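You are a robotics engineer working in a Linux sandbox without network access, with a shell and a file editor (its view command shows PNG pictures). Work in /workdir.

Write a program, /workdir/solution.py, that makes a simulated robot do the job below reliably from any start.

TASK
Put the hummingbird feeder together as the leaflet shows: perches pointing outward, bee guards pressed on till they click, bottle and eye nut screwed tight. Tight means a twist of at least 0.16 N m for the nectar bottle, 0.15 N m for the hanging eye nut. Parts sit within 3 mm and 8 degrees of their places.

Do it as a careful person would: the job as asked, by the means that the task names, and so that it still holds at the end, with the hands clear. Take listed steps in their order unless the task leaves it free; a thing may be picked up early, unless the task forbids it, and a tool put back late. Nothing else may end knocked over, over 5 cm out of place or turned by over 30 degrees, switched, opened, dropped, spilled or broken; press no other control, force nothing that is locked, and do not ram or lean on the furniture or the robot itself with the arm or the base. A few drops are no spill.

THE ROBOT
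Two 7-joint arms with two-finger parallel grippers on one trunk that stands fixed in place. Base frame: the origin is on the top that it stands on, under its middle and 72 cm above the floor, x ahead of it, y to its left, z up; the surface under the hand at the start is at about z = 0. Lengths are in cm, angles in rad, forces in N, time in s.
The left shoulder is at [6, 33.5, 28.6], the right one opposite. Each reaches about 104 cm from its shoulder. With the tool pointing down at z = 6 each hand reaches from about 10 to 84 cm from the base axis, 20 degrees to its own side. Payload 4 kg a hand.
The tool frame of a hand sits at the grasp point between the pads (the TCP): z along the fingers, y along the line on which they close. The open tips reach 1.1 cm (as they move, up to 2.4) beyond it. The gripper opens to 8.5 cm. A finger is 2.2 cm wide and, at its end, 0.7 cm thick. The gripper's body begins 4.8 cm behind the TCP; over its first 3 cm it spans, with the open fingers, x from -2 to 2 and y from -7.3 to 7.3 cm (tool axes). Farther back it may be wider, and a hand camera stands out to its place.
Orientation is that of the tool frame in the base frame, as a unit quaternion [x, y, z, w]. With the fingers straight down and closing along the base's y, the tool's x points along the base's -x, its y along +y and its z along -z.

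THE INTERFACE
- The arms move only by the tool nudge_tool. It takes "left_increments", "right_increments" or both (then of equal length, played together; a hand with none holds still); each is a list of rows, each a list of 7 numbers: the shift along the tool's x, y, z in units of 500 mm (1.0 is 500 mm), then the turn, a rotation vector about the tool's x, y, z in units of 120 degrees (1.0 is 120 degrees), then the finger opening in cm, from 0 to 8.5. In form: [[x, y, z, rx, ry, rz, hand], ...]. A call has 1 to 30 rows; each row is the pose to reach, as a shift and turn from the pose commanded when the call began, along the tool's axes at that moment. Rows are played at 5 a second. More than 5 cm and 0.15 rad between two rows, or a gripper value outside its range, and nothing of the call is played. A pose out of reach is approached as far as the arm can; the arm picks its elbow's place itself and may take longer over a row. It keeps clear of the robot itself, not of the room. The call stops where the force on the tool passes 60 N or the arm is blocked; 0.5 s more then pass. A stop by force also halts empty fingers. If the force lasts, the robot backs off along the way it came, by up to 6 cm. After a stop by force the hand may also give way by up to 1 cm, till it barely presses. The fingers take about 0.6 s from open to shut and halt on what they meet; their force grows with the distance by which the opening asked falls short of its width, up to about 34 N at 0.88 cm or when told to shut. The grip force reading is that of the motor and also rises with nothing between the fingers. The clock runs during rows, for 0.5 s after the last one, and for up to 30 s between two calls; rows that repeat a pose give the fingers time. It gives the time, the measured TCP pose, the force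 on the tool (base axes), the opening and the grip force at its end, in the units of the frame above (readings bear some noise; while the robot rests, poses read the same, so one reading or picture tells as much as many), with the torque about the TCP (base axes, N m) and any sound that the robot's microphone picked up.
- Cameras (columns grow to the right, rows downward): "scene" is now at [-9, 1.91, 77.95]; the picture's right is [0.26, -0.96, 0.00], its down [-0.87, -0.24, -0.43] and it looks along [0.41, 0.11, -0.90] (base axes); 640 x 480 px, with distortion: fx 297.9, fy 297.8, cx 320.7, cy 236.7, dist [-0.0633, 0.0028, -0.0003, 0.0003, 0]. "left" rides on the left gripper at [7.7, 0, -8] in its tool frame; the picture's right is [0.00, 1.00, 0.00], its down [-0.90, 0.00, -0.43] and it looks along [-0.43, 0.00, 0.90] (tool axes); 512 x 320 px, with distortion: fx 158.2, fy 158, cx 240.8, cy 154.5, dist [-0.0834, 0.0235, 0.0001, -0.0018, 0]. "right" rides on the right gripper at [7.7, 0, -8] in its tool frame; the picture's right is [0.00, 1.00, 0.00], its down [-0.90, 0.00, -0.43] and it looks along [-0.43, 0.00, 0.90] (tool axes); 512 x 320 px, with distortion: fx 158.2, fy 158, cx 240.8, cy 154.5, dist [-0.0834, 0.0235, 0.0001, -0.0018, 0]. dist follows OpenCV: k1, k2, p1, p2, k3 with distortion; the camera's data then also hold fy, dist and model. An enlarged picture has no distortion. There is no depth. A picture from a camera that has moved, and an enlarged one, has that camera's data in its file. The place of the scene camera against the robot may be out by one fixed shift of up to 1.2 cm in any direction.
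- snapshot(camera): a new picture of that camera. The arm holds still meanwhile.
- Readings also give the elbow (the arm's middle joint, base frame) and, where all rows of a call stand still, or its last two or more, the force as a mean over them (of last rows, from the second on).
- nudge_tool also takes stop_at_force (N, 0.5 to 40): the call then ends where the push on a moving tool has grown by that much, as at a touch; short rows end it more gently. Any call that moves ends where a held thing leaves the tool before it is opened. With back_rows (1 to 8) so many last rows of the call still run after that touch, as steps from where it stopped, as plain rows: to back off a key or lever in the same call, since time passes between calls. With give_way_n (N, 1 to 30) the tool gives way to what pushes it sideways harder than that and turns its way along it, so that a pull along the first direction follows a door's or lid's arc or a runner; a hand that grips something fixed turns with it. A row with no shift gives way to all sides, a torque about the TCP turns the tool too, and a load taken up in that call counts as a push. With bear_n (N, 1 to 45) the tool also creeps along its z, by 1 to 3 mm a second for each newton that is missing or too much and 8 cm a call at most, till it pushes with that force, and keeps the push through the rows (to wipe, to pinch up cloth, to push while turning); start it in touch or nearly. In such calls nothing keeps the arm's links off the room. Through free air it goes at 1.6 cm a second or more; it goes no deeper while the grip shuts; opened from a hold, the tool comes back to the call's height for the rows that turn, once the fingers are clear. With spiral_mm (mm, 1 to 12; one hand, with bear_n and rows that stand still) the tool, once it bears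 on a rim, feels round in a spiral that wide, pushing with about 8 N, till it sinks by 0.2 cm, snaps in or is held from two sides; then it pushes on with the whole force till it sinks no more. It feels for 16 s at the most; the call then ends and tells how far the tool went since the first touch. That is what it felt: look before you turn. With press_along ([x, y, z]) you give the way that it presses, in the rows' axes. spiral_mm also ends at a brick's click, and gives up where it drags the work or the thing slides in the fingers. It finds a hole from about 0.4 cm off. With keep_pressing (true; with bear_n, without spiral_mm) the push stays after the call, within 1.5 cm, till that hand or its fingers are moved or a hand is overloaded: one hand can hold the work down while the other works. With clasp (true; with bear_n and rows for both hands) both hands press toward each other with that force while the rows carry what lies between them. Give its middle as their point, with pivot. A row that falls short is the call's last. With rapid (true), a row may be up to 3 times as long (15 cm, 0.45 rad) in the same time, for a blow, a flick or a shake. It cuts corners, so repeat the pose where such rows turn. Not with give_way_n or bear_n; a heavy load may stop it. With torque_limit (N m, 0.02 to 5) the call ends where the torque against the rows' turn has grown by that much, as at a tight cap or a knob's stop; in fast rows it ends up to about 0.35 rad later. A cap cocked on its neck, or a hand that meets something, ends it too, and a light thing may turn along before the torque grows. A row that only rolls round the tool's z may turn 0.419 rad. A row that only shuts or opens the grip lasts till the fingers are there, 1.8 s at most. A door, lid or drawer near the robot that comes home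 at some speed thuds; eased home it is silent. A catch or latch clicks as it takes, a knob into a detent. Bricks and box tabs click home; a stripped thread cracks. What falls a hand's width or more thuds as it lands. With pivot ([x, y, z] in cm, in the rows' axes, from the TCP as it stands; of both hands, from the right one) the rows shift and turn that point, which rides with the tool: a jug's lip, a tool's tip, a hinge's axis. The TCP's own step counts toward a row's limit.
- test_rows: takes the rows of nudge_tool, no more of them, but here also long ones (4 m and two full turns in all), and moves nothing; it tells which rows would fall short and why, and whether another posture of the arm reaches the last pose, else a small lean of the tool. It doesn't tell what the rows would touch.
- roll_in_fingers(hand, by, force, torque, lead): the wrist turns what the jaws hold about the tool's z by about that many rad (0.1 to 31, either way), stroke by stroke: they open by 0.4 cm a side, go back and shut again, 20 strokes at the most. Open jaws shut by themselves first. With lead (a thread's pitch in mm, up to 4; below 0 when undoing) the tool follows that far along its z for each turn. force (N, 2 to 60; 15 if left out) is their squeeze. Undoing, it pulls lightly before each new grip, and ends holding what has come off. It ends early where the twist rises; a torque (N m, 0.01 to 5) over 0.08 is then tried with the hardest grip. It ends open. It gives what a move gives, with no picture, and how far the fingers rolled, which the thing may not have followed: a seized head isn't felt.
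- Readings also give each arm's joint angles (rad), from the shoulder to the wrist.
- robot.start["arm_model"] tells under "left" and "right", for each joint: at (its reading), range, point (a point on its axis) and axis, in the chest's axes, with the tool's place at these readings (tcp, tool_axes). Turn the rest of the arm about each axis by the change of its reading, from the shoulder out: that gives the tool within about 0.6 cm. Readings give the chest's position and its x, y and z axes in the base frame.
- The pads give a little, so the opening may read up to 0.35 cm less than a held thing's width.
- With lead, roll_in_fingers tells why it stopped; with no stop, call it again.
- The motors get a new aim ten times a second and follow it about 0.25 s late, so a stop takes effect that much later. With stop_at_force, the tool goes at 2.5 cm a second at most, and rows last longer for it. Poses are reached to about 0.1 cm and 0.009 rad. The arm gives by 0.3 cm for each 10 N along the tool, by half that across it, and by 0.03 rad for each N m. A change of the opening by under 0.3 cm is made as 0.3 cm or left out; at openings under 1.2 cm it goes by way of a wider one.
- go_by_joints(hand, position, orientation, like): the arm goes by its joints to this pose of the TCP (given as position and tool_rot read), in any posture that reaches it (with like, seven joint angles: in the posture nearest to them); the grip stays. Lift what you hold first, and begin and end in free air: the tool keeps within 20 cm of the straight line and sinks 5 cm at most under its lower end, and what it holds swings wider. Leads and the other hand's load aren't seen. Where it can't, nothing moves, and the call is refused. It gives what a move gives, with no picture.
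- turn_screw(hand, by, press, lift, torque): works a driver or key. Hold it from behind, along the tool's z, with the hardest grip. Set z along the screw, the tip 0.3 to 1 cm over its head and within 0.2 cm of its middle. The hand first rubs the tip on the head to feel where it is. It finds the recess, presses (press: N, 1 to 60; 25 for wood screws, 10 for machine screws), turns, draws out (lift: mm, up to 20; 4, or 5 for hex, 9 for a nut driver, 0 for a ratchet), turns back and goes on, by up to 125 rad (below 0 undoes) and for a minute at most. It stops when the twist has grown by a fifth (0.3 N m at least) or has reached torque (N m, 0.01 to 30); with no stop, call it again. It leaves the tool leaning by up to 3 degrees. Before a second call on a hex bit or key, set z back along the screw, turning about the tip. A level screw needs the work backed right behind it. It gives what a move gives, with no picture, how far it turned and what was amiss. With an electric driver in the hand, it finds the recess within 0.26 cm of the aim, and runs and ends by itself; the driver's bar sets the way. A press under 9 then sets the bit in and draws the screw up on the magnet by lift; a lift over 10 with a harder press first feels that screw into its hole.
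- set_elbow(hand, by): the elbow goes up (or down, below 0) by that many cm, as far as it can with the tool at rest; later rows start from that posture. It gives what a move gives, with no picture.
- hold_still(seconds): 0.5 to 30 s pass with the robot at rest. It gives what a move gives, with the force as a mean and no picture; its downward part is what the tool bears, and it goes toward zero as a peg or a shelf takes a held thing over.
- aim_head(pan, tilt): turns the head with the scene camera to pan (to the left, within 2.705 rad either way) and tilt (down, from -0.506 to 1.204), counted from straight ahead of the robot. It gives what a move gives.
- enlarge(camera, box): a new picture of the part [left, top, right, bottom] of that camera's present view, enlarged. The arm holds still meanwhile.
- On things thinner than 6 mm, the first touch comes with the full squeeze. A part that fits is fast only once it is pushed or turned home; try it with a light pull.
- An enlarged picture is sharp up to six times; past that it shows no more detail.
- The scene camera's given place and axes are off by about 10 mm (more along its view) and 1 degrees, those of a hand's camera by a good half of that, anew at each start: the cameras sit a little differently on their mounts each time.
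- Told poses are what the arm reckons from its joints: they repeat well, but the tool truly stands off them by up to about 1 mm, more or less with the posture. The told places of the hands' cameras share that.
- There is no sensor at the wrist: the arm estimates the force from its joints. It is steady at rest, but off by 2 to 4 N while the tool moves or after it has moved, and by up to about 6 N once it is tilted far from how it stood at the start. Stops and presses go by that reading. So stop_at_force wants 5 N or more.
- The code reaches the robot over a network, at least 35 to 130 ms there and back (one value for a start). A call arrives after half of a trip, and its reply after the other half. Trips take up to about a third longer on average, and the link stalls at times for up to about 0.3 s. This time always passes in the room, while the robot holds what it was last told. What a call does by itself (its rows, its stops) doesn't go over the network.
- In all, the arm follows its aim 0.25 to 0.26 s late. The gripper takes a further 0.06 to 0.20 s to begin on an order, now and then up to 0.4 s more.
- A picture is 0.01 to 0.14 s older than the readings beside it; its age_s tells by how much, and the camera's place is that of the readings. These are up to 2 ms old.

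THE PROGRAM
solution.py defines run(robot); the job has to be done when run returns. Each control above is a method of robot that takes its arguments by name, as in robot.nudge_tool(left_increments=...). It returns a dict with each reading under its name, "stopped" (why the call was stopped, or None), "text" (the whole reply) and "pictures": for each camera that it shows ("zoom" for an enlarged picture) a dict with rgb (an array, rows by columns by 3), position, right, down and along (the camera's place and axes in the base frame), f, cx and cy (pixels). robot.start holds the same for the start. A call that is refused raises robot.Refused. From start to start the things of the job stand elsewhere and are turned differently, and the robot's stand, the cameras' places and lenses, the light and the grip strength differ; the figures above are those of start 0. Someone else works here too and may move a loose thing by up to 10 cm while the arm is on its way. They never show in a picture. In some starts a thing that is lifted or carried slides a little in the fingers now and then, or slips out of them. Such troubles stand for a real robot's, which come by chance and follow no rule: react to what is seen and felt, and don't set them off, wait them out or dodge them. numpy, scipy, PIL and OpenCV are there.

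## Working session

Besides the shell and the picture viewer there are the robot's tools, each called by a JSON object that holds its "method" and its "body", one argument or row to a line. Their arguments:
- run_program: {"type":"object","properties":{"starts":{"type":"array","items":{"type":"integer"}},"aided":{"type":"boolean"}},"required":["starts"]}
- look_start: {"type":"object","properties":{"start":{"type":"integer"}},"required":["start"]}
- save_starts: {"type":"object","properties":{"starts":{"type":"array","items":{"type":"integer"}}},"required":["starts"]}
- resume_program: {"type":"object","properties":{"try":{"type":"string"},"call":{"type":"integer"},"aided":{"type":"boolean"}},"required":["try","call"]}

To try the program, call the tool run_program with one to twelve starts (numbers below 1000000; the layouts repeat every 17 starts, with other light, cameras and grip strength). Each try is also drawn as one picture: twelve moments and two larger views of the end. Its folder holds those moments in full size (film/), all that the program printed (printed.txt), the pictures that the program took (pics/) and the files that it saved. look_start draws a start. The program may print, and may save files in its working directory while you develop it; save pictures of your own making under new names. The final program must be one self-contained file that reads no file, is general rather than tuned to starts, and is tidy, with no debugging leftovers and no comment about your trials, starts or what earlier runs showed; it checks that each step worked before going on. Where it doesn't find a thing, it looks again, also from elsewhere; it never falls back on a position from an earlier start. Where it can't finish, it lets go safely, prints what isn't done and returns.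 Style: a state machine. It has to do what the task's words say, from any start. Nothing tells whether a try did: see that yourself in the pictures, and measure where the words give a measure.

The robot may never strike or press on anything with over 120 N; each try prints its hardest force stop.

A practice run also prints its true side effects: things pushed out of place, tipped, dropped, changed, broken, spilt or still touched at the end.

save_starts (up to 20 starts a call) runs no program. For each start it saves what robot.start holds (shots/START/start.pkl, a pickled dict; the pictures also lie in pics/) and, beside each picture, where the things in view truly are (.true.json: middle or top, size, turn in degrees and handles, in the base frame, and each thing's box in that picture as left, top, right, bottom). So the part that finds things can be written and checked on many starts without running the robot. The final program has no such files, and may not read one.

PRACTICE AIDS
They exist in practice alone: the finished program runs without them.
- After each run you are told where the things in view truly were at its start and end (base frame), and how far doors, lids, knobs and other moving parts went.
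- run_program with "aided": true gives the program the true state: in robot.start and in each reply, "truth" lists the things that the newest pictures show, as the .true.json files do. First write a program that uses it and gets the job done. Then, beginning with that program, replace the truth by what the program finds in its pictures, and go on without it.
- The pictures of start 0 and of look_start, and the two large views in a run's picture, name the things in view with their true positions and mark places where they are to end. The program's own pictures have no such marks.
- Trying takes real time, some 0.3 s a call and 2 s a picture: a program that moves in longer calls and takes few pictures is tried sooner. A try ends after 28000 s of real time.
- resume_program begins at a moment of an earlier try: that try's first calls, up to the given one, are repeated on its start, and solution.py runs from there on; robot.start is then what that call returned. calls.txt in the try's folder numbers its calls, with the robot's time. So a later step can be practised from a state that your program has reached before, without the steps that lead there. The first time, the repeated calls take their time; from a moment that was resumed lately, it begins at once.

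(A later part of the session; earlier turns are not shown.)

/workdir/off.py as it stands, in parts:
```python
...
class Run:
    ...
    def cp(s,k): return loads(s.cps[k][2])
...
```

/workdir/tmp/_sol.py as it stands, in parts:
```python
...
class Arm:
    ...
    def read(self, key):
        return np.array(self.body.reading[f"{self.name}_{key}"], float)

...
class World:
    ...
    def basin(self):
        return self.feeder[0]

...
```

```bash
cd /workdir && ls runs | tail -8 && grep -v 'None$' runs/012_start0/log.txt | cut -c1-190 | head -230
```

```text
011_start4
011_start6
012_start0
012_start13
012_start2
012_start4
012_start6
012_start9
[0] #0 t=0 cpu=3 survey 
[1] #12 t=8 cpu=19 calibrate 
[2] #45 t=128 cpu=53 take_stock 
[3] #45 t=128 cpu=66 choose 
[4] #45 t=128 cpu=66 look cover [40.49 36.13 -0.08] tilt 0 s 0.82
[5] #49 t=149 cpu=70 make_plan cover [40.47 36.13  0.  ] tilt 0 s 0.87
[6] #49 t=149 cpu=70 look flower [34.48 39.77  0.94] tilt 40 s 0.57
[7] #52 t=155 cpu=74 choose 
[8] #52 t=155 cpu=74 look cover [40.47 36.13  0.  ] tilt 0 s 0.87
[9] #55 t=167 cpu=76 make_plan cover [40.48 36.15 -0.04] tilt 0 s 0.85
[10] #55 t=167 cpu=76 look flower [33.2  38.95  2.03] tilt 100 s 0.50
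[11] #58 t=171 cpu=80 choose 
[12] #58 t=171 cpu=80 look cover [40.53 36.2  -0.06] tilt 0 s 0.85
[13] #61 t=186 cpu=83 make_plan cover [40.5  36.11 -0.04] tilt 0 s 0.91
   transfer left seat 0 0 6.57 lean 0>0 w 4.6 open 6.4 6.4 to [28.37 17.07  2.  ] tilt 0
[14] #61 t=186 cpu=89 pick 
   65 track True [0.02 0.03 0.01 0.09 0.12 0.01] z -0.05 s 0.86
[15] #69 t=207 cpu=90 carry 
   73 measure_load True [-0.1   0.16 -0.05 -0.37 -0.15 -0.09] s 0.84 w 4.59 y 0.16
   74 track_feeder True [ 0.13  0.08  0.02 -0.04 -0.02  0.46] z 0.02 s [0.77]
[16] #74 t=213 cpu=91 insert 
   77 measure_load True [ 0.    0.   -0.01 -0.19  0.01  0.01] s 0.81 w 4.59 y 0.16
   79 nudge_tool stopped in row 21 (left hand): the force on the tool changed by as much as was asked; the commanded pose now l 
    release at [ 0.08 -0.1   0.03]
[17] #81 t=227 cpu=91 verify 
   83 track_feeder True [-0.01  0.01 -0.02  0.04 -0.05  0.02] z -0.00 s [0.77 0.81]
   84 seated True [-0.   -0.   -0.02  0.2   0.04  0.22] s 0.84 seen 0.88
[18] #84 t=228 cpu=92 choose 
[19] #84 t=228 cpu=92 look flower [28.42 -3.8   0.  ] tilt 0 s 0.84
[20] #88 t=232 cpu=95 make_plan flower [28.51 -3.75  0.  ] tilt 0 s 0.88
   transfer left seat 0 0 2.52 lean 0>0 w 3.6 open 5.4 5.4 to [32.97 15.74  2.4 ] tilt 0
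[21] #88 t=232 cpu=97 pick 
   92 track True [ 0.04 -0.01  0.02 -0.65  0.33 -0.04] z 0.01 s 0.91
[22] #96 t=249 cpu=98 carry 
   100 measure_load True [-0.05  0.1  -0.03 -0.06  0.39 -0.22] s 0.78 w 3.32 y 0.22
   101 track_feeder True [-0.04  0.01 -0.   -0.05  0.01 -0.05] z -0.00 s [0.77 0.81]
[23] #101 t=255 cpu=99 insert 
   104 measure_load True [ 0.   -0.01  0.    0.02 -0.01 -0.01] s 0.77 w 3.32 y 0.22
    local [0.07 0.03 0.02] 0.88 0.57
   106 nudge_tool stopped in row 18 (left hand): the force on the tool changed by as much as was asked; the commanded pose now l 
    release at [0.04 0.04 0.09]
[24] #108 t=267 cpu=100 verify 
   110 track_feeder True [ 0.04  0.    0.01 -0.02 -0.01 -0.  ] z 0.01 s [0.77 0.81]
   111 seated True [ 0.06  0.    0.05 -0.12 -0.68 -0.12] s 0.86 seen 0.92
[25] #111 t=268 cpu=101 choose 
[26] #111 t=268 cpu=101 look bee guard [15.24 12.98 -0.  ] tilt 0 s 0.49
[27] #118 t=282 cpu=103 make_plan bee guard [15.34 12.93 -0.01] tilt 0 s 0.80
   transfer right seat 0 0 3.59 lean 0>0 w 1.7 open 3.5 3.5 to [32.97 15.74  3.36] tilt 0
[28] #118 t=282 cpu=107 pick 
   122 track True [ 0.02 -0.03  0.04  0.21 -0.53 -0.09] z 0.02 s 0.87
[29] #126 t=299 cpu=107 carry 
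   130 measure_load True [ 0.21 -0.06  0.05 -0.22 -0.5  -0.02] s 0.89 w 1.67 y -0.00
   131 track_feeder True [-0.13 -0.09 -0.01  0.08 -0.01 -0.45] z 0.00 s [0.77 0.81]
[30] #131 t=303 cpu=108 insert 
   134 measure_load True [ 0.   -0.   -0.04  0.05 -1.53 -0.15] s 0.84 w 1.67 y -0.00
    local [0.03 0.   0.02] 0.82 0.48
   136 nudge_tool stopped in row 11 (right hand): the force on the tool changed by as much as was asked; the commanded pose now  
   137 nudge_tool  {'the right tool went since the first touch': [-0.31, 0.02, -0.01]}
    spiral [ 0.04 -0.01  0.15] -> [-0.25  0.03  0.09]
    release at [-0.25  0.03  0.09]
[31] #139 t=332 cpu=109 verify 
   141 track_feeder True [-0.3   0.2  -0.03 -0.08 -0.03 -1.58] z -0.02 s [0.77 0.81]
   142 seated True [-0.15 -0.06 -0.03  0.17 -0.24  0.2 ] s 0.82 seen 1.00
[32] #142 t=333 cpu=111 press 
   146 track_feeder True [-0.07  0.01  0.04 -0.06 -0.05 -0.86] z 0.01 s [0.77 0.81]
   148 nudge_tool  {'heard': 'snap'}
[33] #150 t=346 cpu=112 verify 
   152 track_feeder True [ 0.02  0.09  0.    0.03 -0.03  0.07] z 0.01 s [0.77 0.81]
   153 seated True [-0.04 -0.03 -0.01  0.09 -0.35  1.45] s 0.86 seen 1.00
[34] #153 t=347 cpu=113 choose 
[35] #153 t=347 cpu=113 look perch [25.94 30.65  1.34] tilt 174 s 0.51
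[36] #161 t=364 cpu=120 make_plan perch [26.86 30.96  1.29] tilt 5 s 0.83
   transfer right seat 0 0 3.18 lean 5>0 w 1.3 open 3.1 3.1 to [35.64 14.52  1.83] tilt 0
[37] #161 t=364 cpu=123 pick 
   165 track True [-0.01 -0.01 -0.02  0.59 -0.36 -0.11] z 0.06 s 0.83
[38] #169 t=385 cpu=124 carry 
   173 measure_load True [ 0.16 -0.03  0.13 -0.88 -0.45 -0.3 ] s 0.72 w 1.27 y -0.00
   174 track_feeder True [ 0.   -0.06 -0.01  0.09  0.02 -0.  ] z 0.01 s [0.77 0.81]
[39] #174 t=400 cpu=125 insert 
   177 measure_load True [ 0.02 -0.   -0.02 -0.22  0.81 -0.1 ] s 0.73 w 1.27 y -0.00
    local [ 0.03  0.02 -0.01] 0.77 0.77
   179 nudge_tool stopped in row 15 (right hand): the force on the tool changed by as much as was asked; the commanded pose now  
    release at [ 0.03 -0.02 -0.04]
[40] #181 t=412 cpu=126 verify 
   183 track_feeder True [-0.02  0.01 -0.02  0.04  0.12 -0.38] z -0.01 s [0.77 0.81]
   184 seated True [0.05 0.01 0.11 1.83 4.83 0.07] s 0.81 seen 0.95
[41] #184 t=413 cpu=127 choose 
[42] #184 t=413 cpu=127 look bottle [  0.89 -23.02   3.3 ] tilt 94 s 0.57
[43] #190 t=427 cpu=129 make_plan bottle [  1.31 -23.39   2.79] tilt 90 s 0.65
   transfer left seat 0 0 5.72 lean 50>40 w 5.6 open 7.4 7.4 to [28.   17.33  1.99] tilt 0
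[44] #190 t=427 cpu=135 pick 
   194 track True [-0.19  0.07 -0.26  0.14 -1.45 -0.3 ] z -0.15 s 0.66
[45] #198 t=456 cpu=136 carry 
   202 measure_load True [-0.07  0.12  0.05  0.   -0.73 -0.18] s 0.64 w 5.61 y 0.17
   203 track_feeder True [ 0.18  0.09  0.   -0.1   0.14  0.36] z -0.01 s [0.77 0.81]
[46] #203 t=465 cpu=137 insert 
   206 measure_load True [-0.06 -0.07  0.17  0.83 -0.87 -0.56] s 0.61 w 5.61 y 0.25
    local [0.04 0.04 0.  ] 0.73 0.62
   208 nudge_tool stopped in row 11 (left hand): the force on the tool changed by as much as was asked; the commanded pose now l 
    release at [ 0.04 -0.04  0.81]
[47] #210 t=477 cpu=138 verify 
   212 track_feeder True [ 0.02 -0.06  0.01 -0.05  0.08 -0.61] z 0.00 s [0.77 0.81]
   213 seated True [ 0.11  0.08  0.01  0.54 -1.03 -0.  ] s 0.69 seen 0.98
[48] #213 t=478 cpu=139 screw 
   218 track_feeder True [-0.13 -0.14  0.01  0.18 -0.39  0.71] z 0.01 s [0.77 0.81]
     220 shut p [28.07 17.21 14.68] q7 -0.19 F [-1.8 -1.3  1.5] T [ 0.1  -0.39 -0.06] w 5.55
   221 nudge_tool stopped in row 3 (left hand): the torque grew by the amount asked; the commanded pose is now the measured one 
     221 stroke 0.32 of 3.15 p [28.07 17.21 14.66] q7 0.12 F [-2.  -1.5  1. ] T [ 0.22 -0.31 -0.03] w 5.55
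     222 rest p [28.1  17.22 14.68] q7 0.12 F [-2.1 -1.9  0.7] T [ 0.21 -0.31 -0.02] w 5.55
     224 more p [28.11 17.22 14.67] q7 0.17 F [-3.4  0.4 11.7] T [ 0.22 -0.27  0.03] w 5.55
     225 more p [28.11 17.22 14.67] q7 0.23 F [-3.3  0.3  9.7] T [ 0.03 -0.37 -0.04] w 5.55
     226 more p [28.12 17.22 14.67] q7 0.29 F [-4.1  0.3 12.7] T [ 0.   -0.24  0.04] w 5.55
   227 track_feeder True [0.09 0.06 0.01 0.01 0.05 1.52] z 0.02 s [0.77 0.81]
     228 more p [28.13 17.22 14.66] q7 0.34 F [-3.2 -0.6 10.1] T [ 0.19 -0.33 -0.03] w 5.55
     229 more p [28.14 17.22 14.66] q7 0.40 F [-3.6  0.1 11.8] T [ 0.16 -0.28  0.04] w 5.55
     230 more p [28.14 17.22 14.66] q7 0.46 F [-3.8  0.  10. ] T [ 0.2  -0.4   0.03] w 5.55
   231 track_feeder True [-0.   -0.   -0.   -0.02  0.07 -0.03] z 0.02 s [0.77 0.81]
     232 more p [28.15 17.22 14.65] q7 0.51 F [-3.5 -0.1 12.8] T [ 0.23 -0.16 -0.03] w 5.55
     233 more p [28.14 17.21 14.66] q7 0.57 F [-3.5  0.4  9.2] T [ 0.05 -0.3  -0.01] w 5.55
     234 more p [28.15 17.21 14.66] q7 0.62 F [-3.6  2.1 11.6] T [-0.09 -0.26 -0.05] w 5.55
   235 track_feeder True [ 0.02 -0.01 -0.01  0.02  0.03 -0.02] z 0.01 s [0.77 0.81]
     236 more p [28.15 17.2  14.66] q7 0.68 F [-1.5  0.7  9.7] T [ 0.14 -0.13 -0.03] w 5.55
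     237 more p [28.15 17.2  14.65] q7 0.73 F [-1.6  1.2 10. ] T [ 0.25 -0.2  -0.01] w 5.55
     238 more p [28.16 17.17 14.65] q7 0.79 F [-2.4  1.4 11.6] T [ 0.25 -0.22 -0.07] w 5.55
   239 track_feeder True [-0.02 -0.04 -0.01 -0.01  0.01 -0.14] z -0.00 s [0.77 0.81]
     240 more p [28.16 17.17 14.65] q7 0.84 F [-2.   1.  11.8] T [ 0.07 -0.09  0.03] w 5.55
     241 more p [28.17 17.17 14.64] q7 0.90 F [-1.2  1.   9.8] T [ 0.24 -0.17 -0.1 ] w 5.55
   244 track_feeder True [ 0.03  0.   -0.01 -0.27  0.14 -0.05] z -0.01 s [0.77 0.81]
     247 shut p [28.34 17.12 14.57] q7 -2.48 F [-1.  -0.7  0.5] T [ 0.08 -0.25 -0.05] w 5.52
   248 nudge_tool stopped in row 10 (left hand): the torque grew by the amount asked; the commanded pose is now the measured one 
     248 stroke 1.26 of 4.10 p [28.26 16.95 14.51] q7 -1.31 F [-1.5 -0.6  1. ] T [ 0.1  -0.23 -0.14] w 5.52
     249 rest p [28.27 16.95 14.51] q7 -1.31 F [-1.8 -0.5  0.6] T [ 0.1  -0.21 -0.12] w 5.52
     251 more p [28.28 16.95 14.5 ] q7 -1.25 F [-2.8  1.1 12.1] T [ 0.02 -0.13 -0.14] w 5.52
     252 more p [28.28 16.95 14.5 ] q7 -1.20 F [-2.8  0.4  9.2] T [ 0.1  -0.15 -0.02] w 5.52
     253 more p [28.28 16.95 14.5 ] q7 -1.14 F [-3.3 -0.5 11.7] T [ 0.35 -0.08 -0.05] w 5.52
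   254 track_feeder True [ 0.15 -0.14  0.02  0.16 -0.05 -0.98] z 0.01 s [0.77 0.81]
     255 more p [28.29 16.95 14.49] q7 -1.08 F [-4.   0.1 12.4] T [ 0.23 -0.2  -0.11] w 5.52
     256 more p [28.29 16.95 14.49] q7 -1.03 F [-3.   0.9 12.4] T [ 0.05 -0.12 -0.03] w 5.52
     257 more p [28.28 16.95 14.49] q7 -0.98 F [-2.4  0.1 12.4] T [ 0.34 -0.3  -0.11] w 5.52
   258 track_feeder True [ 0.01 -0.    0.01 -0.02 -0.03 -0.01] z 0.03 s [0.77 0.81]
     259 more p [28.28 16.94 14.48] q7 -0.93 F [-1.7  0.4 10.8] T [ 0.18 -0.19 -0.05] w 5.52
     260 more p [28.28 16.92 14.48] q7 -0.87 F [-0.5  2.9 11.5] T [ 0.05 -0.12  0.02] w 5.52
     261 more p [28.28 16.92 14.48] q7 -0.81 F [-0.5  2.2  9.8] T [0.   0.02 0.1 ] w 5.52
   262 track_feeder True [-0.01 -0.04 -0.   -0.06 -0.05 -0.09] z 0.03 s [0.77 0.81]
     263 more p [28.28 16.92 14.47] q7 -0.76 F [-1.6  2.3 11.4] T [ 0.06 -0.18 -0.02] w 5.52
     264 more p [28.28 16.92 14.47] q7 -0.70 F [-1.7  1.5 11.6] T [ 0.17 -0.27 -0.08] w 5.52
     265 more p [28.28 16.92 14.47] q7 -0.65 F [-2.2  0.9 11.7] T [ 0.18 -0.16 -0.03] w 5.52
   266 track_feeder True [ 0.04 -0.02  0.01  0.01 -0.35  0.02] z 0.03 s [0.77 0.81]
     267 more p [28.28 16.87 14.48] q7 -0.60 F [-3.2  0.5 11.6] T [ 0.14 -0.27 -0.03] w 5.52
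     268 more p [28.27 16.87 14.47] q7 -0.55 F [-2.1  1.5  8.7] T [ 0.13 -0.3  -0.01] w 5.52
   271 track_feeder True [-0.02 -0.07 -0.02  0.13  0.18 -0.32] z 0.02 s [0.77 0.81]
     273 shut p [27.69 17.07 14.49] q7 -0.55 F [-1.2 -1.4  1.7] T [ 0.06 -0.21 -0.15] w 5.52
   274 nudge_tool stopped in row 2 (left hand): the torque grew by the amount asked; the commanded pose is now the measured one 
     274 stroke 0.11 of 3.45 p [27.67 17.11 14.49] q7 -0.45 F [-1.2 -1.1  1.7] T [ 0.18 -0.19  0.02] w 5.52
     275 rest p [27.68 17.1  14.49] q7 -0.45 F [-1.2 -1.2  1.4] T [ 0.2  -0.17  0.01] w 5.52
     277 more p [27.7  17.12 14.48] q7 -0.39 F [-2.3  0.2 10.4] T [ 0.16 -0.1   0.06] w 5.52
     278 more p [27.72 17.18 14.46] q7 -0.34 F [-2.8 -0.1  8.9] T [ 0.19 -0.16  0.02] w 5.52
     279 more p [27.73 17.21 14.46] q7 -0.28 F [-2.3 -0.7 10.2] T [ 0.19 -0.18 -0.02] w 5.52
   280 track_feeder True [-0.18  0.16  0.02 -0.21  0.04  1.32] z 0.03 s [0.77 0.81]
     281 more p [27.76 17.16 14.47] q7 -0.22 F [-3.1  0.2  8.3] T [ 0.12 -0.38 -0.05] w 5.52
     282 more p [27.77 17.19 14.47] q7 -0.17 F [-1.8  0.3  9.8] T [ 0.12 -0.36 -0.07] w 5.52
     283 more p [27.78 17.21 14.47] q7 -0.11 F [-0.9  0.7  9.2] T [ 0.07 -0.22  0.04] w 5.52
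   284 track_feeder True [ 0.06 -0.04  0.01  0.11 -0.02 -0.09] z 0.04 s [0.77 0.81]
     285 more p [27.82 17.25 14.45] q7 -0.05 F [-1.3  0.3 10.7] T [ 0.31 -0.24 -0.07] w 5.52
     286 more p [27.83 17.27 14.45] q7 0.00 F [-1.1  1.4 11.3] T [ 0.18 -0.24  0.02] w 5.52
     287 more p [27.83 17.11 14.46] q7 0.06 F [-1.6  0.2 10.7] T [ 0.07 -0.25  0.01] w 5.52
   288 track_feeder True [ 0.   -0.14 -0.01 -0.    0.01 -0.66] z 0.03 s [0.77 0.81]
     289 more p [27.85 17.14 14.45] q7 0.12 F [-1.2 -0.4 11.4] T [ 0.15 -0.23  0.04] w 5.52
     290 more p [27.87 17.14 14.45] q7 0.17 F [-1.9  1.6 11.9] T [ 0.19 -0.33 -0.11] w 5.52
     291 more p [27.9  17.14 14.44] q7 0.22 F [-2.2  1.1 11.5] T [ 0.16 -0.34 -0.05] w 5.52
   292 track_feeder True [-0.03 -0.05  0.    0.01  0.14 -0.21] z 0.03 s [0.77 0.81]
     293 more p [27.92 17.15 14.43] q7 0.28 F [-1.4  1.5 12.4] T [ 0.   -0.17  0.  ] w 5.52
     294 more p [27.89 17.1  14.43] q7 0.34 F [-0.4  0.4  8.8] T [ 0.02 -0.28 -0.06] w 5.52
   297 track_feeder True [-0.04 -0.1   0.01 -0.03  0.05 -0.15] z 0.04 s [0.77 0.81]
     300 shut p [27.76 17.02 14.48] q7 -2.53 F [-1.5 -0.1  1.2] T [ 0.   -0.16 -0.01] w 5.61
   301 nudge_tool stopped in row 30 (left hand): the torque grew by the amount asked; the commanded pose is now the measured one 
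     301 stroke 4.10 of 4.10 p [27.69 17.01 14.29] q7 1.28 F [-2.2 -0.1  2.4] T [-0.1  -0.3   0.01] w 5.61
     302 rest p [27.69 17.01 14.29] q7 1.28 F [-1.7  0.1  2.1] T [-0.08 -0.29  0.  ] w 5.61
     304 more p [27.67 17.01 14.29] q7 1.33 F [-3.5  1.  12.7] T [ 0.06 -0.31  0.04] w 5.61
     305 more p [27.65 17.02 14.28] q7 1.38 F [-2.8  0.3 12.6] T [ 0.22 -0.22 -0.08] w 5.61
     306 more p [27.61 17.03 14.29] q7 1.44 F [-2.9  1.  10.6] T [ 0.1  -0.35 -0.01] w 5.61
   307 track_feeder False [ 0.  0.  0.  0.  0. -0.] z 0.04 s [0.77 0.81]
     308 more p [27.64 16.92 14.27] q7 1.48 F [-3.4 -0.8  9.8] T [ 0.1  -0.36  0.  ] w 5.61
     309 more p [27.62 16.93 14.26] q7 1.54 F [-3.4  1.3 13. ] T [ 0.1  -0.29 -0.09] w 5.61
     310 more p [27.62 16.94 14.26] q7 1.59 F [-5.   1.5 13.4] T [ 0.   -0.34 -0.11] w 5.61
   311 track_feeder False [ 0.  0.  0.  0.  0. -0.] z 0.04 s [0.77 0.81]
     312 more p [27.61 16.97 14.26] q7 1.64 F [-4.2  0.  11.4] T [ 0.04 -0.29 -0.06] w 5.61
     313 more p [27.6  16.98 14.29] q7 1.69 F [-2.6  2.1 10. ] T [-0.07 -0.33 -0.02] w 5.61
     314 more p [27.61 17.   14.28] q7 1.75 F [-2.7 -0.1 10.4] T [ 0.11 -0.27 -0.01] w 5.61
   315 track_feeder False [ 0.  0.  0.  0.  0. -0.] z 0.04 s [0.77 0.81]
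     316 more p [27.59 17.02 14.28] q7 1.80 F [-2.6  0.  13.1] T [ 0.24 -0.18 -0.02] w 5.61
     317 more p [27.64 17.   14.27] q7 1.85 F [-2.2  1.6 13.3] T [ 0.01 -0.11  0.  ] w 5.61
     318 more p [27.63 17.03 14.27] q7 1.90 F [-3.1  0.5 10.4] T [ 0.12 -0.36 -0.11] w 5.61
   319 track_feeder False [ 0.  0.  0.  0.  0. -0.] z 0.04 s [0.77 0.81]
     320 more p [27.62 17.04 14.25] q7 1.96 F [-2.1  1.1 10.5] T [ 0.05 -0.34 -0.01] w 5.61
     321 more p [27.63 17.01 14.25] q7 2.01 F [-2.   1.3 11.1] T [ 0.12 -0.33 -0.13] w 5.61
[49] #323 t=633 cpu=158 verify 
   325 track_feeder False [ 0.  0.  0.  0.  0. -0.] z 0.04 s [0.77 0.81]
   326 track_feeder False [ 0.  0.  0.  0.  0. -0.] z 0.04 s [0.77 0.81]
   326 track_feeder True [-0.01  0.01  0.04 -0.11  0.17 -0.22] z 0.05 s [0.77 0.81]
   327 seated True [ 0.03 -0.16 -0.   -0.03  0.69  0.  ] s 0.51 seen 1.00
[50] #327 t=634 cpu=163 choose 
[51] #327 t=634 cpu=163 look ant moat [42.93  9.73  0.  ] tilt 0 s 0.79
[52] #331 t=642 cpu=165 make_plan ant moat [43.1   9.68  0.09] tilt 0 s 0.69
   transfer left seat 0 0 2.52 lean 0>0 w 5.3 open 7.1 7.1 to [28.19 17.26 14.92] tilt 15
[53] #331 t=642 cpu=168 pick 
   335 track True [-0.03  0.02 -0.01  0.05  0.04  1.22] z 0.08 s 0.66
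[54] #339 t=658 cpu=168 carry 
   342 measure_load True [-0.09 -0.   -0.11  4.2  -0.14 -0.28] s 0.57 w 5.15 y 0.09
   343 track_feeder False [ 0.  0.  0. -0. -0. -0.] z 0.05 s [0.77 0.81]
   344 track_feeder False [ 0.  0.  0. -0. -0. -0.] z 0.05 s [0.77 0.81]
   346 track_feeder True [-0.03 -0.13  0.03  0.03 -0.11  0.54] z 0.08 s [0.77 0.81]
[55] #346 t=676 cpu=175 replan 
[56] #346 t=676 cpu=175 carry 
   349 measure_load True [-0.02 -0.    0.01 -0.15 -0.15  0.13] s 0.60 w 5.15 y 0.09
[57] #349 t=681 cpu=176 set_down 
[58] #353 t=688 cpu=176 choose 
[59] #353 t=688 cpu=177 look ant moat [49.97  3.07  0.  ] tilt 0 s 0.60
[60] #360 t=702 cpu=184 make_plan ant moat [49.99  3.24  0.03] tilt 1 s 0.62
   transfer left aside 0 0 0.24 lean 1>0 w 5.3 open 7.1 7.1 to [50.  3. -0.] tilt 0
[61] #360 t=702 cpu=242 pick 
   364 track True [ 0.14  0.06  0.    0.41 -0.55  1.04] z 0.00 s 0.65
[62] #368 t=744 cpu=243 carry 
   371 measure_load True [-0.06  0.23  0.05 -0.35  0.51  0.08] s 0.60 w 5.36 y 0.19
[63] #371 t=746 cpu=244 set_down 
[64] #375 t=753 cpu=244 choose 
[65] #375 t=753 cpu=244 look ant moat [49.96  2.96  0.  ] tilt 0 s 0.60
[66] #382 t=767 cpu=252 make_plan ant moat [49.78  3.21  0.04] tilt 2 s 0.71
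   transfer left aside 0 0 0.39 lean 2>0 w 5.3 open 7.1 7.1 to [53.  3.  0.] tilt 0
[67] #382 t=767 cpu=314 pick 
```

View /workdir/runs/012_start0/film.png

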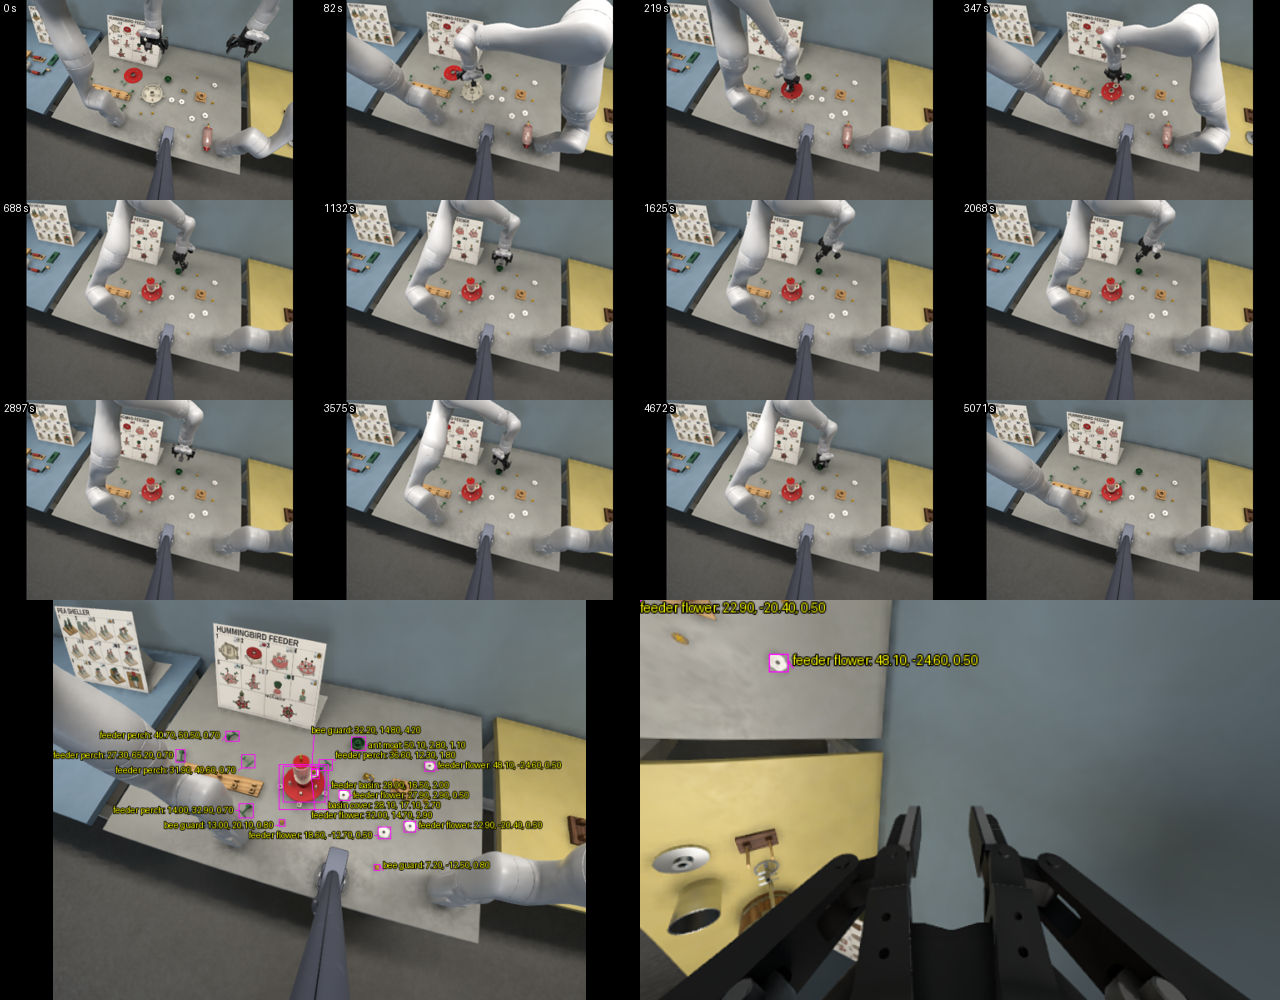

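```bash
cd /workdir && cat src/a_frames.py | head -80; cat > tmp/c1.py <<'E'
exec(open('off.py').read())
for s in (0,2,6):
    R=Run(f'012_start{s}')
    print(s,[ (k,round(float(np.linalg.det(R.cp(k).world.basin.pose)),4)) for k in range(40,min(len(R.cps),110),3)])
E
cat off.py; python tmp/c1.py
```

```text
"""Assembles the hummingbird feeder in the leaflet's order.

Lengths are in cm, angles in rad; poses are 4 x 4 matrices in the base frame.
"""
import collections
import contextlib
import copy
import functools
import itertools

import cv2
import numpy as np
from scipy.optimize import least_squares
from scipy.spatial import cKDTree
from scipy.spatial.distance import cdist
from scipy.spatial.transform import Rotation

PI = np.pi
DEG = PI / 180
X, Y, Z = np.eye(3)
HANDS = ("left", "right")


class Trouble(Exception):
    """A step did not work out; the state machine decides what comes next."""


# ---------------------------------------------------------------- frames

def frame(rot=None, pos=None):
    pose = np.eye(4)
    if rot is not None:
        pose[:3, :3] = rot
    if pos is not None:
        pose[:3, 3] = pos
    return pose


def shift(x, y=None, z=None):
    return frame(pos=x if y is None else (x, y, z))


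def turn(vector):
    return frame(Rotation.from_rotvec(vector).as_matrix())


def turn_about(vector, point):
    return shift(point) @ turn(vector) @ shift(-np.asarray(point))


def inverse(pose):
    return frame(pose[:3, :3].T, -pose[:3, :3].T @ pose[:3, 3])


def carry(pose, points):
    """Points given in the frame (or frames) `pose`, in the base frame."""
    return np.asarray(points, float) @ np.swapaxes(pose[..., :3, :3], -1, -2) + (
        pose[..., None, :3, 3] if pose.ndim > 2 else pose[:3, 3])


def norm(vector):
    return np.sqrt(np.einsum("...i,...i", vector, vector))


def unit(vector):
    vector = np.asarray(vector, float)
    return vector / np.maximum(norm(vector), 1e-12)[..., None]


def cross(a, b):
    a, b = np.asarray(a), np.asarray(b)
    return a[..., [1, 2, 0]] * b[..., [2, 0, 1]] - a[..., [2, 0, 1]] * b[..., [1, 2, 0]]


def rotvec(rot):
    return Rotation.from_matrix(rot).as_rotvec()


def gap(a, b):
    """Distance and angle between two poses."""
"""Offline access to dev runs: exec(open('off.py').read())"""
from dev import *
exec(compile(source()+open('/workdir/tmp/devtail.py').read(),'/workdir/tmp/_sol.py','exec'),globals()); open('/workdir/tmp/_sol.py','w').write(source()+open('/workdir/tmp/devtail.py').read()); draw.g=globals()
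D.out=sys.stdout; D.draw=False
class Run:
    def __init__(s,name):
        s.dir=glob.glob(f'/workdir/runs/{name}*')[0]; s.log,s.cps=pickle.load(open(s.dir+'/log.pkl','rb'))
        s.calls={n:(nm,k,r) for n,nm,k,r in s.log if not isinstance(r,str)}
        s.files=sorted(glob.glob(s.dir+'/pics/*zoom.png')); s.shots=[n for n,(nm,k,r) in s.calls.items() if nm=='enlarge']
    def job(s,n):
        return loads([c for c in s.cps if c[0]<n][-1][2])
    def cp(s,k): return loads(s.cps[k][2])
    def reading(s,n):
        d={}
        for m in range(max(n-4,min(s.calls)),n+1): d.update(s.calls[m][2])
        return d
    def view(s,n,job=None):
        job=job or s.job(n); nm,k,r=s.calls[n]; p=dict(r['pictures']['zoom']); f=s.files[s.shots.index(n)]
        assert abs(json.load(open(f[:-4]+'.json'))['f']-p['f'])<1,'index'
        p['rgb']=cv2.imread(f)[:,:,::-1]; job.body.reading.update(s.reading(n))
        arm=job.body.arms[HANDS.index(k['camera'])]; job.body.enlarge=lambda *a:p
        return arm.photograph(np.zeros(3),1),arm
0 [(40, 1.0), (43, 1.0), (46, 1.0), (49, 0.9778), (52, 0.874), (55, 0.6677), (58, 0.6677), (61, 0.6677), (64, 0.6677), (67, 0.6677), (70, 0.6677), (73, 0.6677), (76, 0.6677), (79, 0.6677), (82, 0.6677), (85, 0.6677), (88, 0.6677), (91, 0.6677), (94, 0.6677), (97, 0.6677), (100, 0.6677), (103, 0.6677), (106, 0.6677), (109, 0.6677)]
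2 [(40, 1.0), (43, 1.0), (46, 1.0), (49, 1.0), (52, 1.0), (55, 1.0), (58, 1.0), (61, 0.9894), (64, 0.9379), (67, 0.9379), (70, 0.9379), (73, 0.9379), (76, 0.9379), (79, 0.9379), (82, 0.9379), (85, 0.9379), (88, 0.9379), (91, 0.9379), (94, 0.9379), (97, 0.9379), (100, 0.9379), (103, 0.9379), (106, 0.9379), (109, 0.9379)]
6 [(40, 1.0), (43, 1.0), (46, 1.0), (49, 1.0), (52, 1.0), (55, 1.0031), (58, 1.0092), (61, 1.0278), (64, 1.0278), (67, 1.0278), (70, 1.0278), (73, 1.2802), (76, 1.2802), (79, 1.2802), (82, 1.2802), (85, 1.2802), (88, 1.2802), (91, 1.2802), (94, 1.2802), (97, 1.2802), (100, 1.2802), (103, 1.2802), (106, 1.2802), (109, 1.2802)]
```

```bash
cd /workdir && for s in 2 6; do echo == $s; grep -v 'None$' runs/012_start$s/log.txt | cut -c1-170 | awk '/ screw/{p=1} p' | grep -v ' more ' | head -70; done
```

```text
== 2
[60] #256 t=554 cpu=160 screw 
   260 track_feeder True [ 0.    0.02  0.01  0.03 -0.29  1.44] z 0.02 s [0.74 0.8 ]
     262 shut p [36.83 20.12 14.73] q7 -0.23 F [-0.8  0.3 -0.6] T [-0.07 -0.06  0.08] w 5.6
   263 nudge_tool stopped in row 18 (left hand): the torque grew by the amount asked; the commanded pose is now the measured one 
     263 stroke 2.36 of 3.30 p [36.84 20.07 14.6 ] q7 1.81 F [-1.  -0.9  0.6] T [ 0.13 -0.11 -0.06] w 5.6
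     264 rest p [36.86 20.07 14.6 ] q7 1.82 F [-0.8 -1.1  0.4] T [ 0.13 -0.11 -0.09] w 5.6
   269 track_feeder True [0.18 0.11 0.   0.01 0.26 0.33] z 0.02 s [0.74 0.8 ]
   273 track_feeder True [ 0.04 -0.03 -0.01  0.   -0.02  0.01] z 0.01 s [0.74 0.8 ]
   277 track_feeder True [ 0.04 -0.03  0.01 -0.   -0.01 -0.07] z 0.02 s [0.74 0.8 ]
   281 track_feeder True [ 0.    0.01 -0.   -0.01 -0.05 -0.05] z 0.01 s [0.74 0.8 ]
   286 track_feeder False [ 0.  0.  0.  0. -0.  0.] z 0.01 s [0.74 0.8 ]
   287 track_feeder True [-0.06 -0.03 -0.01 -0.06  0.15 -0.08] z 0.00 s [0.74 0.8 ]
     291 shut p [36.52 20.04 14.57] q7 -1.96 F [-1.6 -0.3  1.8] T [-0.16 -0.27  0.04] w 5.57
   292 nudge_tool stopped in row 6 (left hand): the torque grew by the amount asked; the commanded pose is now the measured one 
     292 stroke 0.52 of 4.10 p [36.53 20.09 14.53] q7 -1.50 F [-1.7  0.   0.8] T [-0.07 -0.22  0.08] w 5.57
     293 rest p [36.55 20.07 14.53] q7 -1.50 F [-1.5 -0.1  0.4] T [-0.07 -0.21  0.08] w 5.57
   298 track_feeder True [-0.42 -0.06  0.02  0.05 -0.13  1.05] z 0.03 s [0.74 0.8 ]
   302 track_feeder True [ 0.02 -0.02  0.02  0.06 -0.02  0.04] z 0.05 s [0.74 0.8 ]
   306 track_feeder True [ 0.02 -0.02 -0.01  0.08 -0.04  0.05] z 0.04 s [0.74 0.8 ]
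   310 track_feeder True [ 0.02 -0.01  0.01 -0.17 -0.01 -0.13] z 0.05 s [0.74 0.8 ]
   315 track_feeder True [-0.02  0.01 -0.01  0.06 -0.03  0.1 ] z 0.05 s [0.74 0.8 ]
     317 shut p [36.22 20.43 14.43] q7 -0.74 F [-1.  -1.2 -0.2] T [ 0.04 -0.18  0.04] w 5.57
   318 nudge_tool stopped in row 5 (left hand): the torque grew by the amount asked; the commanded pose is now the measured one 
     318 stroke 0.53 of 4.05 p [36.29 20.5  14.4 ] q7 -0.27 F [-1.5 -0.4  0.2] T [ 0.08 -0.23  0.05] w 5.57
     319 rest p [36.3  20.47 14.4 ] q7 -0.27 F [-1.2 -0.3  0. ] T [ 0.08 -0.23  0.05] w 5.57
   324 track_feeder True [-0.26  0.51 -0.04 -0.04  0.    0.71] z 0.01 s [0.74 0.8 ]
   328 track_feeder True [0.04 0.01 0.01 0.14 0.04 0.07] z 0.02 s [0.74 0.8 ]
   332 track_feeder True [ 0.01 -0.    0.   -0.07 -0.03 -0.01] z 0.02 s [0.74 0.8 ]
   336 track_feeder True [ 0.09 -0.13  0.   -0.1   0.06 -0.38] z 0.02 s [0.74 0.8 ]
   341 track_feeder True [ 0.01  0.01  0.02 -0.07 -0.05 -0.01] z 0.04 s [0.74 0.8 ]
     344 shut p [36.78 20.38 14.32] q7 -2.58 F [ 1.   0.7 -2. ] T [-0.16  0.1   0.12] w 5.52
     345 stroke 4.09 of 4.10 p [36.87 20.88 14.15] q7 1.02 F [-2.4  3.  11.5] T [-0.21 -0.19  0.1 ] w 5.52
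   348 track_feeder True [ 0.35  0.28 -0.02  0.5  -0.3  -0.56] z 0.02 s [0.74 0.8 ]
     351 shut p [36.94 20.85 14.23] q7 -2.55 F [-2.3 -0.6 -1.4] T [ 0.07 -0.39  0.12] w 5.6
     352 stroke 4.10 of 4.10 p [37.08 20.81 14.03] q7 1.04 F [-2.7  1.  11.9] T [-0.16  0.13  0.12] w 5.6
   355 track_feeder True [ 0.27  0.28  0.02 -0.55  0.44 -0.66] z 0.04 s [0.74 0.8 ]
     359 shut p [37.24 21.23 14.21] q7 -2.61 F [-1.5  0.4 -1. ] T [-0.16 -0.24  0.11] w 5.52
     360 stroke 4.10 of 4.10 p [37.44 20.93 14.  ] q7 0.95 F [-1.   0.  11.1] T [-0.17  0.    0.1 ] w 5.52
   363 track_feeder True [ 0.37  0.05  0.02 -0.07 -0.13 -1.54] z 0.06 s [0.74 0.8 ]
     366 shut p [37.84 21.28 14.26] q7 -2.55 F [-0.4 -0.5  2.4] T [ 0.09 -0.05  0.01] w 5.6
   367 nudge_tool stopped in row 3 (left hand): the torque grew by the amount asked; the commanded pose is now the measured one 
     367 stroke 0.16 of 4.10 p [37.81 21.25 14.25] q7 -2.42 F [-0.9 -0.3 -0.6] T [ 0.05 -0.11  0.02] w 5.6
     368 rest p [37.82 21.25 14.25] q7 -2.42 F [-0.8 -0.5 -0.8] T [ 0.04 -0.09  0.04] w 5.6
   373 track_feeder False [ 0.  0.  0.  0.  0. -0.] z 0.06 s [0.74 0.8 ]
   377 track_feeder True [ 0.49  0.3  -0.04 -0.02  0.04  1.53] z 0.02 s [0.74 0.8 ]
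   381 track_feeder False [ 0.  0.  0.  0. -0.  0.] z 0.02 s [0.74 0.8 ]
   385 track_feeder False [ 0.  0.  0.  0. -0.  0.] z 0.02 s [0.74 0.8 ]
[61] #389 t=754 cpu=183 verify 
   391 track_feeder False [ 0.  0.  0.  0. -0.  0.] z 0.02 s [0.74 0.8 ]
   392 track_feeder False [ 0.  0.  0.  0. -0.  0.] z 0.02 s [0.74 0.8 ]
   392 track_feeder True [-0.14 -0.03 -0.06 -0.09  0.02  0.39] z -0.06 s [0.74 0.8 ]
   393 seated False [-0.15 -0.15  0.01 -1.02  0.56  0.45] s 0.30 seen 1.00
   395 seated False [ 0.22 -0.35  0.   -0.57  0.01  0.37] s 0.25 seen 1.00
[62] #395 t=766 cpu=188 reject 
[63] #395 t=766 cpu=188 look bottle [37.77 21.29  2.11] tilt 0 s 0.67
[64] #398 t=768 cpu=191 choose 
[65] #398 t=768 cpu=191 search 
[66] #401 t=774 cpu=194 choose 
[67] #401 t=774 cpu=194 search 
[68] #404 t=779 cpu=195 choose 
[69] #404 t=779 cpu=195 search 
[70] #407 t=784 cpu=205 choose 
[71] #407 t=784 cpu=205 resurvey 
[72] #418 t=797 cpu=213 choose 
[73] #418 t=797 cpu=213 search 
[74] #421 t=810 cpu=219 choose 
[75] #421 t=810 cpu=219 search 
[76] #424 t=817 cpu=225 choose 
[77] #424 t=817 cpu=225 search 
[78] #427 t=826 cpu=232 choose 
== 6
[54] #251 t=517 cpu=149 screw 
   256 track_feeder True [-0.13 -0.09  0.03  0.17 -0.16  0.25] z 0.02 s [0.73 0.79]
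     258 shut p [27.93 19.18 14.72] q7 -0.24 F [ 0.  -1.4  0.6] T [0.28 0.01 0.11] w 5.62
   259 nudge_tool stopped in row 10 (left hand): the torque grew by the amount asked; the commanded pose is now the measured one 
     259 stroke 1.31 of 3.15 p [28.01 19.22 14.65] q7 1.03 F [1.3 0.1 2.8] T [-0.01  0.21  0.06] w 5.62
     260 rest p [28.02 19.21 14.65] q7 1.03 F [1.1 0.3 2.6] T [0.01 0.21 0.07] w 5.62
   265 track_feeder True [ 0.03  0.03 -0.02 -0.07  0.05  0.62] z -0.01 s [0.73 0.79]
   269 track_feeder True [ 0.02 -0.05 -0.02  0.04 -0.03 -0.08] z -0.03 s [0.73 0.79]
   273 track_feeder True [ 0.01 -0.05  0.02 -0.02  0.   -0.1 ] z -0.01 s [0.73 0.79]
   277 track_feeder True [ 0.01 -0.06 -0.01 -0.02  0.02 -0.21] z -0.01 s [0.73 0.79]
   282 track_feeder True [ 0.02 -0.    0.    0.34  0.25  0.08] z -0.01 s [0.73 0.79]
     286 shut p [27.89 19.28 14.49] q7 -2.50 F [-0.4 -0.9  3. ] T [0.11 0.01 0.17] w 5.54
     287 stroke 4.10 of 4.10 p [27.83 19.   14.27] q7 1.38 F [-0.9 -2.7 12.2] T [0.02 0.26 0.08] w 5.54
   290 track_feeder True [-0.19  0.15  0.01  0.18  0.45 -0.26] z 0.00 s [0.73 0.79]
     293 shut p [27.88 19.3  14.27] q7 -2.47 F [-1.6 -1.6  1.2] T [ 0.22 -0.18  0.03] w 5.51
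   294 nudge_tool stopped in row 3 (left hand): the torque grew by the amount asked; the commanded pose is now the measured one 
     294 stroke 0.21 of 4.10 p [27.84 19.31 14.26] q7 -2.27 F [-1.6 -0.6  1.3] T [ 0.24 -0.15  0.13] w 5.51
     295 rest p [27.85 19.3  14.26] q7 -2.27 F [-1.5 -0.6  1. ] T [ 0.26 -0.16  0.13] w 5.51
   300 track_feeder True [-0.01  0.22  0.02 -0.3  -0.04  1.53] z 0.02 s [0.73 0.79]
   304 track_feeder True [ 0.06 -0.09 -0.01 -0.07  0.05 -0.52] z 0.01 s [0.73 0.79]
   308 track_feeder True [ 0.01 -0.04 -0.   -0.02  0.06 -0.01] z 0.01 s [0.73 0.79]
   312 track_feeder True [-0.02  0.   -0.    0.08 -0.39  0.03] z 0.00 s [0.73 0.79]
   317 track_feeder True [ 0.02 -0.13 -0.   -0.14  0.28 -0.32] z -0.00 s [0.73 0.79]
     319 shut p [27.67 19.4  14.39] q7 -1.46 F [-0.7  0.4  1.4] T [-0.09 -0.21  0.11] w 5.51
     320 stroke 4.09 of 4.10 p [27.9  18.92 14.16] q7 2.27 F [ 1.5 -0.5  8.8] T [-0.06 -0.19  0.14] w 5.51
   323 track_feeder False [ 0.  0.  0.  0. -0. -0.] z -0.00 s [0.73 0.79]
   324 track_feeder False [ 0.  0.  0.  0. -0. -0.] z -0.00 s [0.73 0.79]
   324 track_feeder True [ 0.02 -0.01  0.01  0.09  0.12 -0.01] z 0.00 s [0.73 0.79]
     328 shut p [27.64 19.23 14.3 ] q7 -2.46 F [-1.6 -1.2  0. ] T [ 0.02 -0.2   0.02] w 5.51
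   329 nudge_tool stopped in row 3 (left hand): the torque grew by the amount asked; the commanded pose is now the measured one 
     329 stroke 0.17 of 4.10 p [27.73 19.28 14.33] q7 -2.29 F [-0.6  0.8 -0.3] T [-0.01 -0.16  0.04] w 5.51
     330 rest p [27.73 19.26 14.33] q7 -2.29 F [-0.3  1.  -0.4] T [ 0.   -0.17  0.03] w 5.51
   335 track_feeder False [ 0.  0.  0. -0. -0. -0.] z 0.00 s [0.73 0.79]
   339 track_feeder True [-0.01 -0.08 -0.02  0.03  0.17  1.73] z -0.01 s [0.73 0.79]
   343 track_feeder True [-0.01 -0.06  0.01 -0.31  0.04  1.34] z -0.00 s [0.73 0.79]
[55] #345 t=661 cpu=169 verify 
   347 track_feeder True [-0.06 -0.06  0.01  0.18 -0.29  0.31] z 0.00 s [0.73 0.79]
   348 seated True [-0.1  -0.14 -0.04 -0.44  0.35 -0.  ] s 0.72 seen 1.00
[56] #348 t=662 cpu=170 choose 
[57] #348 t=662 cpu=170 look ant moat [42.56 18.51 -0.  ] tilt 0 s 0.50
[58] #356 t=678 cpu=180 make_plan ant moat [42.37 18.4   0.11] tilt 1 s 0.72
   transfer left seat 0 0 2.51 lean 1>0 w 5.3 open 7.1 7.1 to [27.76 18.85 15.34] tilt 5
[59] #356 t=678 cpu=183 pick 
   360 track True [-0.05 -0.   -0.04  1.52  1.54  0.52] z -0.03 s 0.59
[60] #364 t=698 cpu=183 carry 
   368 measure_load True [0.17 0.17 0.14 0.26 1.25 0.03] s 0.56 w 5.29 y 0.14
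   369 track_feeder True [ 0.01  0.12 -0.04  0.06 -0.29 -0.23] z -0.03 s [0.73 0.79]
[61] #369 t=703 cpu=185 insert 
   372 measure_load True [ 0.02 -0.   -0.01  0.03  0.09 -0.09] s 0.54 w 5.29 y 0.14
    local [ 0.08 -0.11 -0.37] 0.82 0.00
   374 nudge_tool stopped in row 23 (left hand): the force on the tool changed by as much as was asked; the commanded pose now l 
   375 nudge_tool  {'the left tool went since the first touch': [-0.36, 0.16, -0.03]}
    spiral [ 0.09 -0.07  0.32] -> [-0.23  0.08  0.28]
   377 track_feeder False [ 0.  0.  0. -0. -0. -0.] z -0.03 s [0.73 0.79]
   380 measure_load True [-0.02 -0.   -0.05  0.03 -1.03 -0.05] s 0.56 w 5.29 y 0.14
    local [-0.2  -0.25 -0.37] 0.25 0.00
   382 nudge_tool stopped in row 4 (left hand): the force on the tool changed by as much as was asked; the commanded pose now li 
   383 nudge_tool stopped in row 5 (left hand): it sank and bears again, or is held from two sides; the commanded pose is now th {'the left tool went since the first touc
    spiral [ 0.04 -0.05  3.55] -> [-0.05  0.32  2.46]
   385 track_feeder False [ 0.  0.  0. -0. -0. -0.] z -0.03 s [0.73 0.79]
   388 measure_load False [0. 0. 0. 0. 0. 0.] s 0.56 w 5.29 y 0.14
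    local [-0.29  0.42 -0.37] 0.00 0.00
   390 nudge_tool stopped in row 4 (left hand): the force on the tool changed by as much as was asked; the commanded pose now li 
   391 nudge_tool stopped in row 5 (left hand): it sank and bears again, or is held from two sides; the commanded pose is now th {'the left tool went since the first touc
    spiral [ 0.06 -0.03  3.46] -> [-0.07  0.04  2.46]
   393 track_feeder False [ 0.  0.  0. -0. -0. -0.] z -0.03 s [0.73 0.79]
TROUBLE the ant moat does not go onto its seat
[62] #393 t=757 cpu=190 recover 
[63] #393 t=757 cpu=190 replan 
[64] #393 t=757 cpu=190 carry 
```

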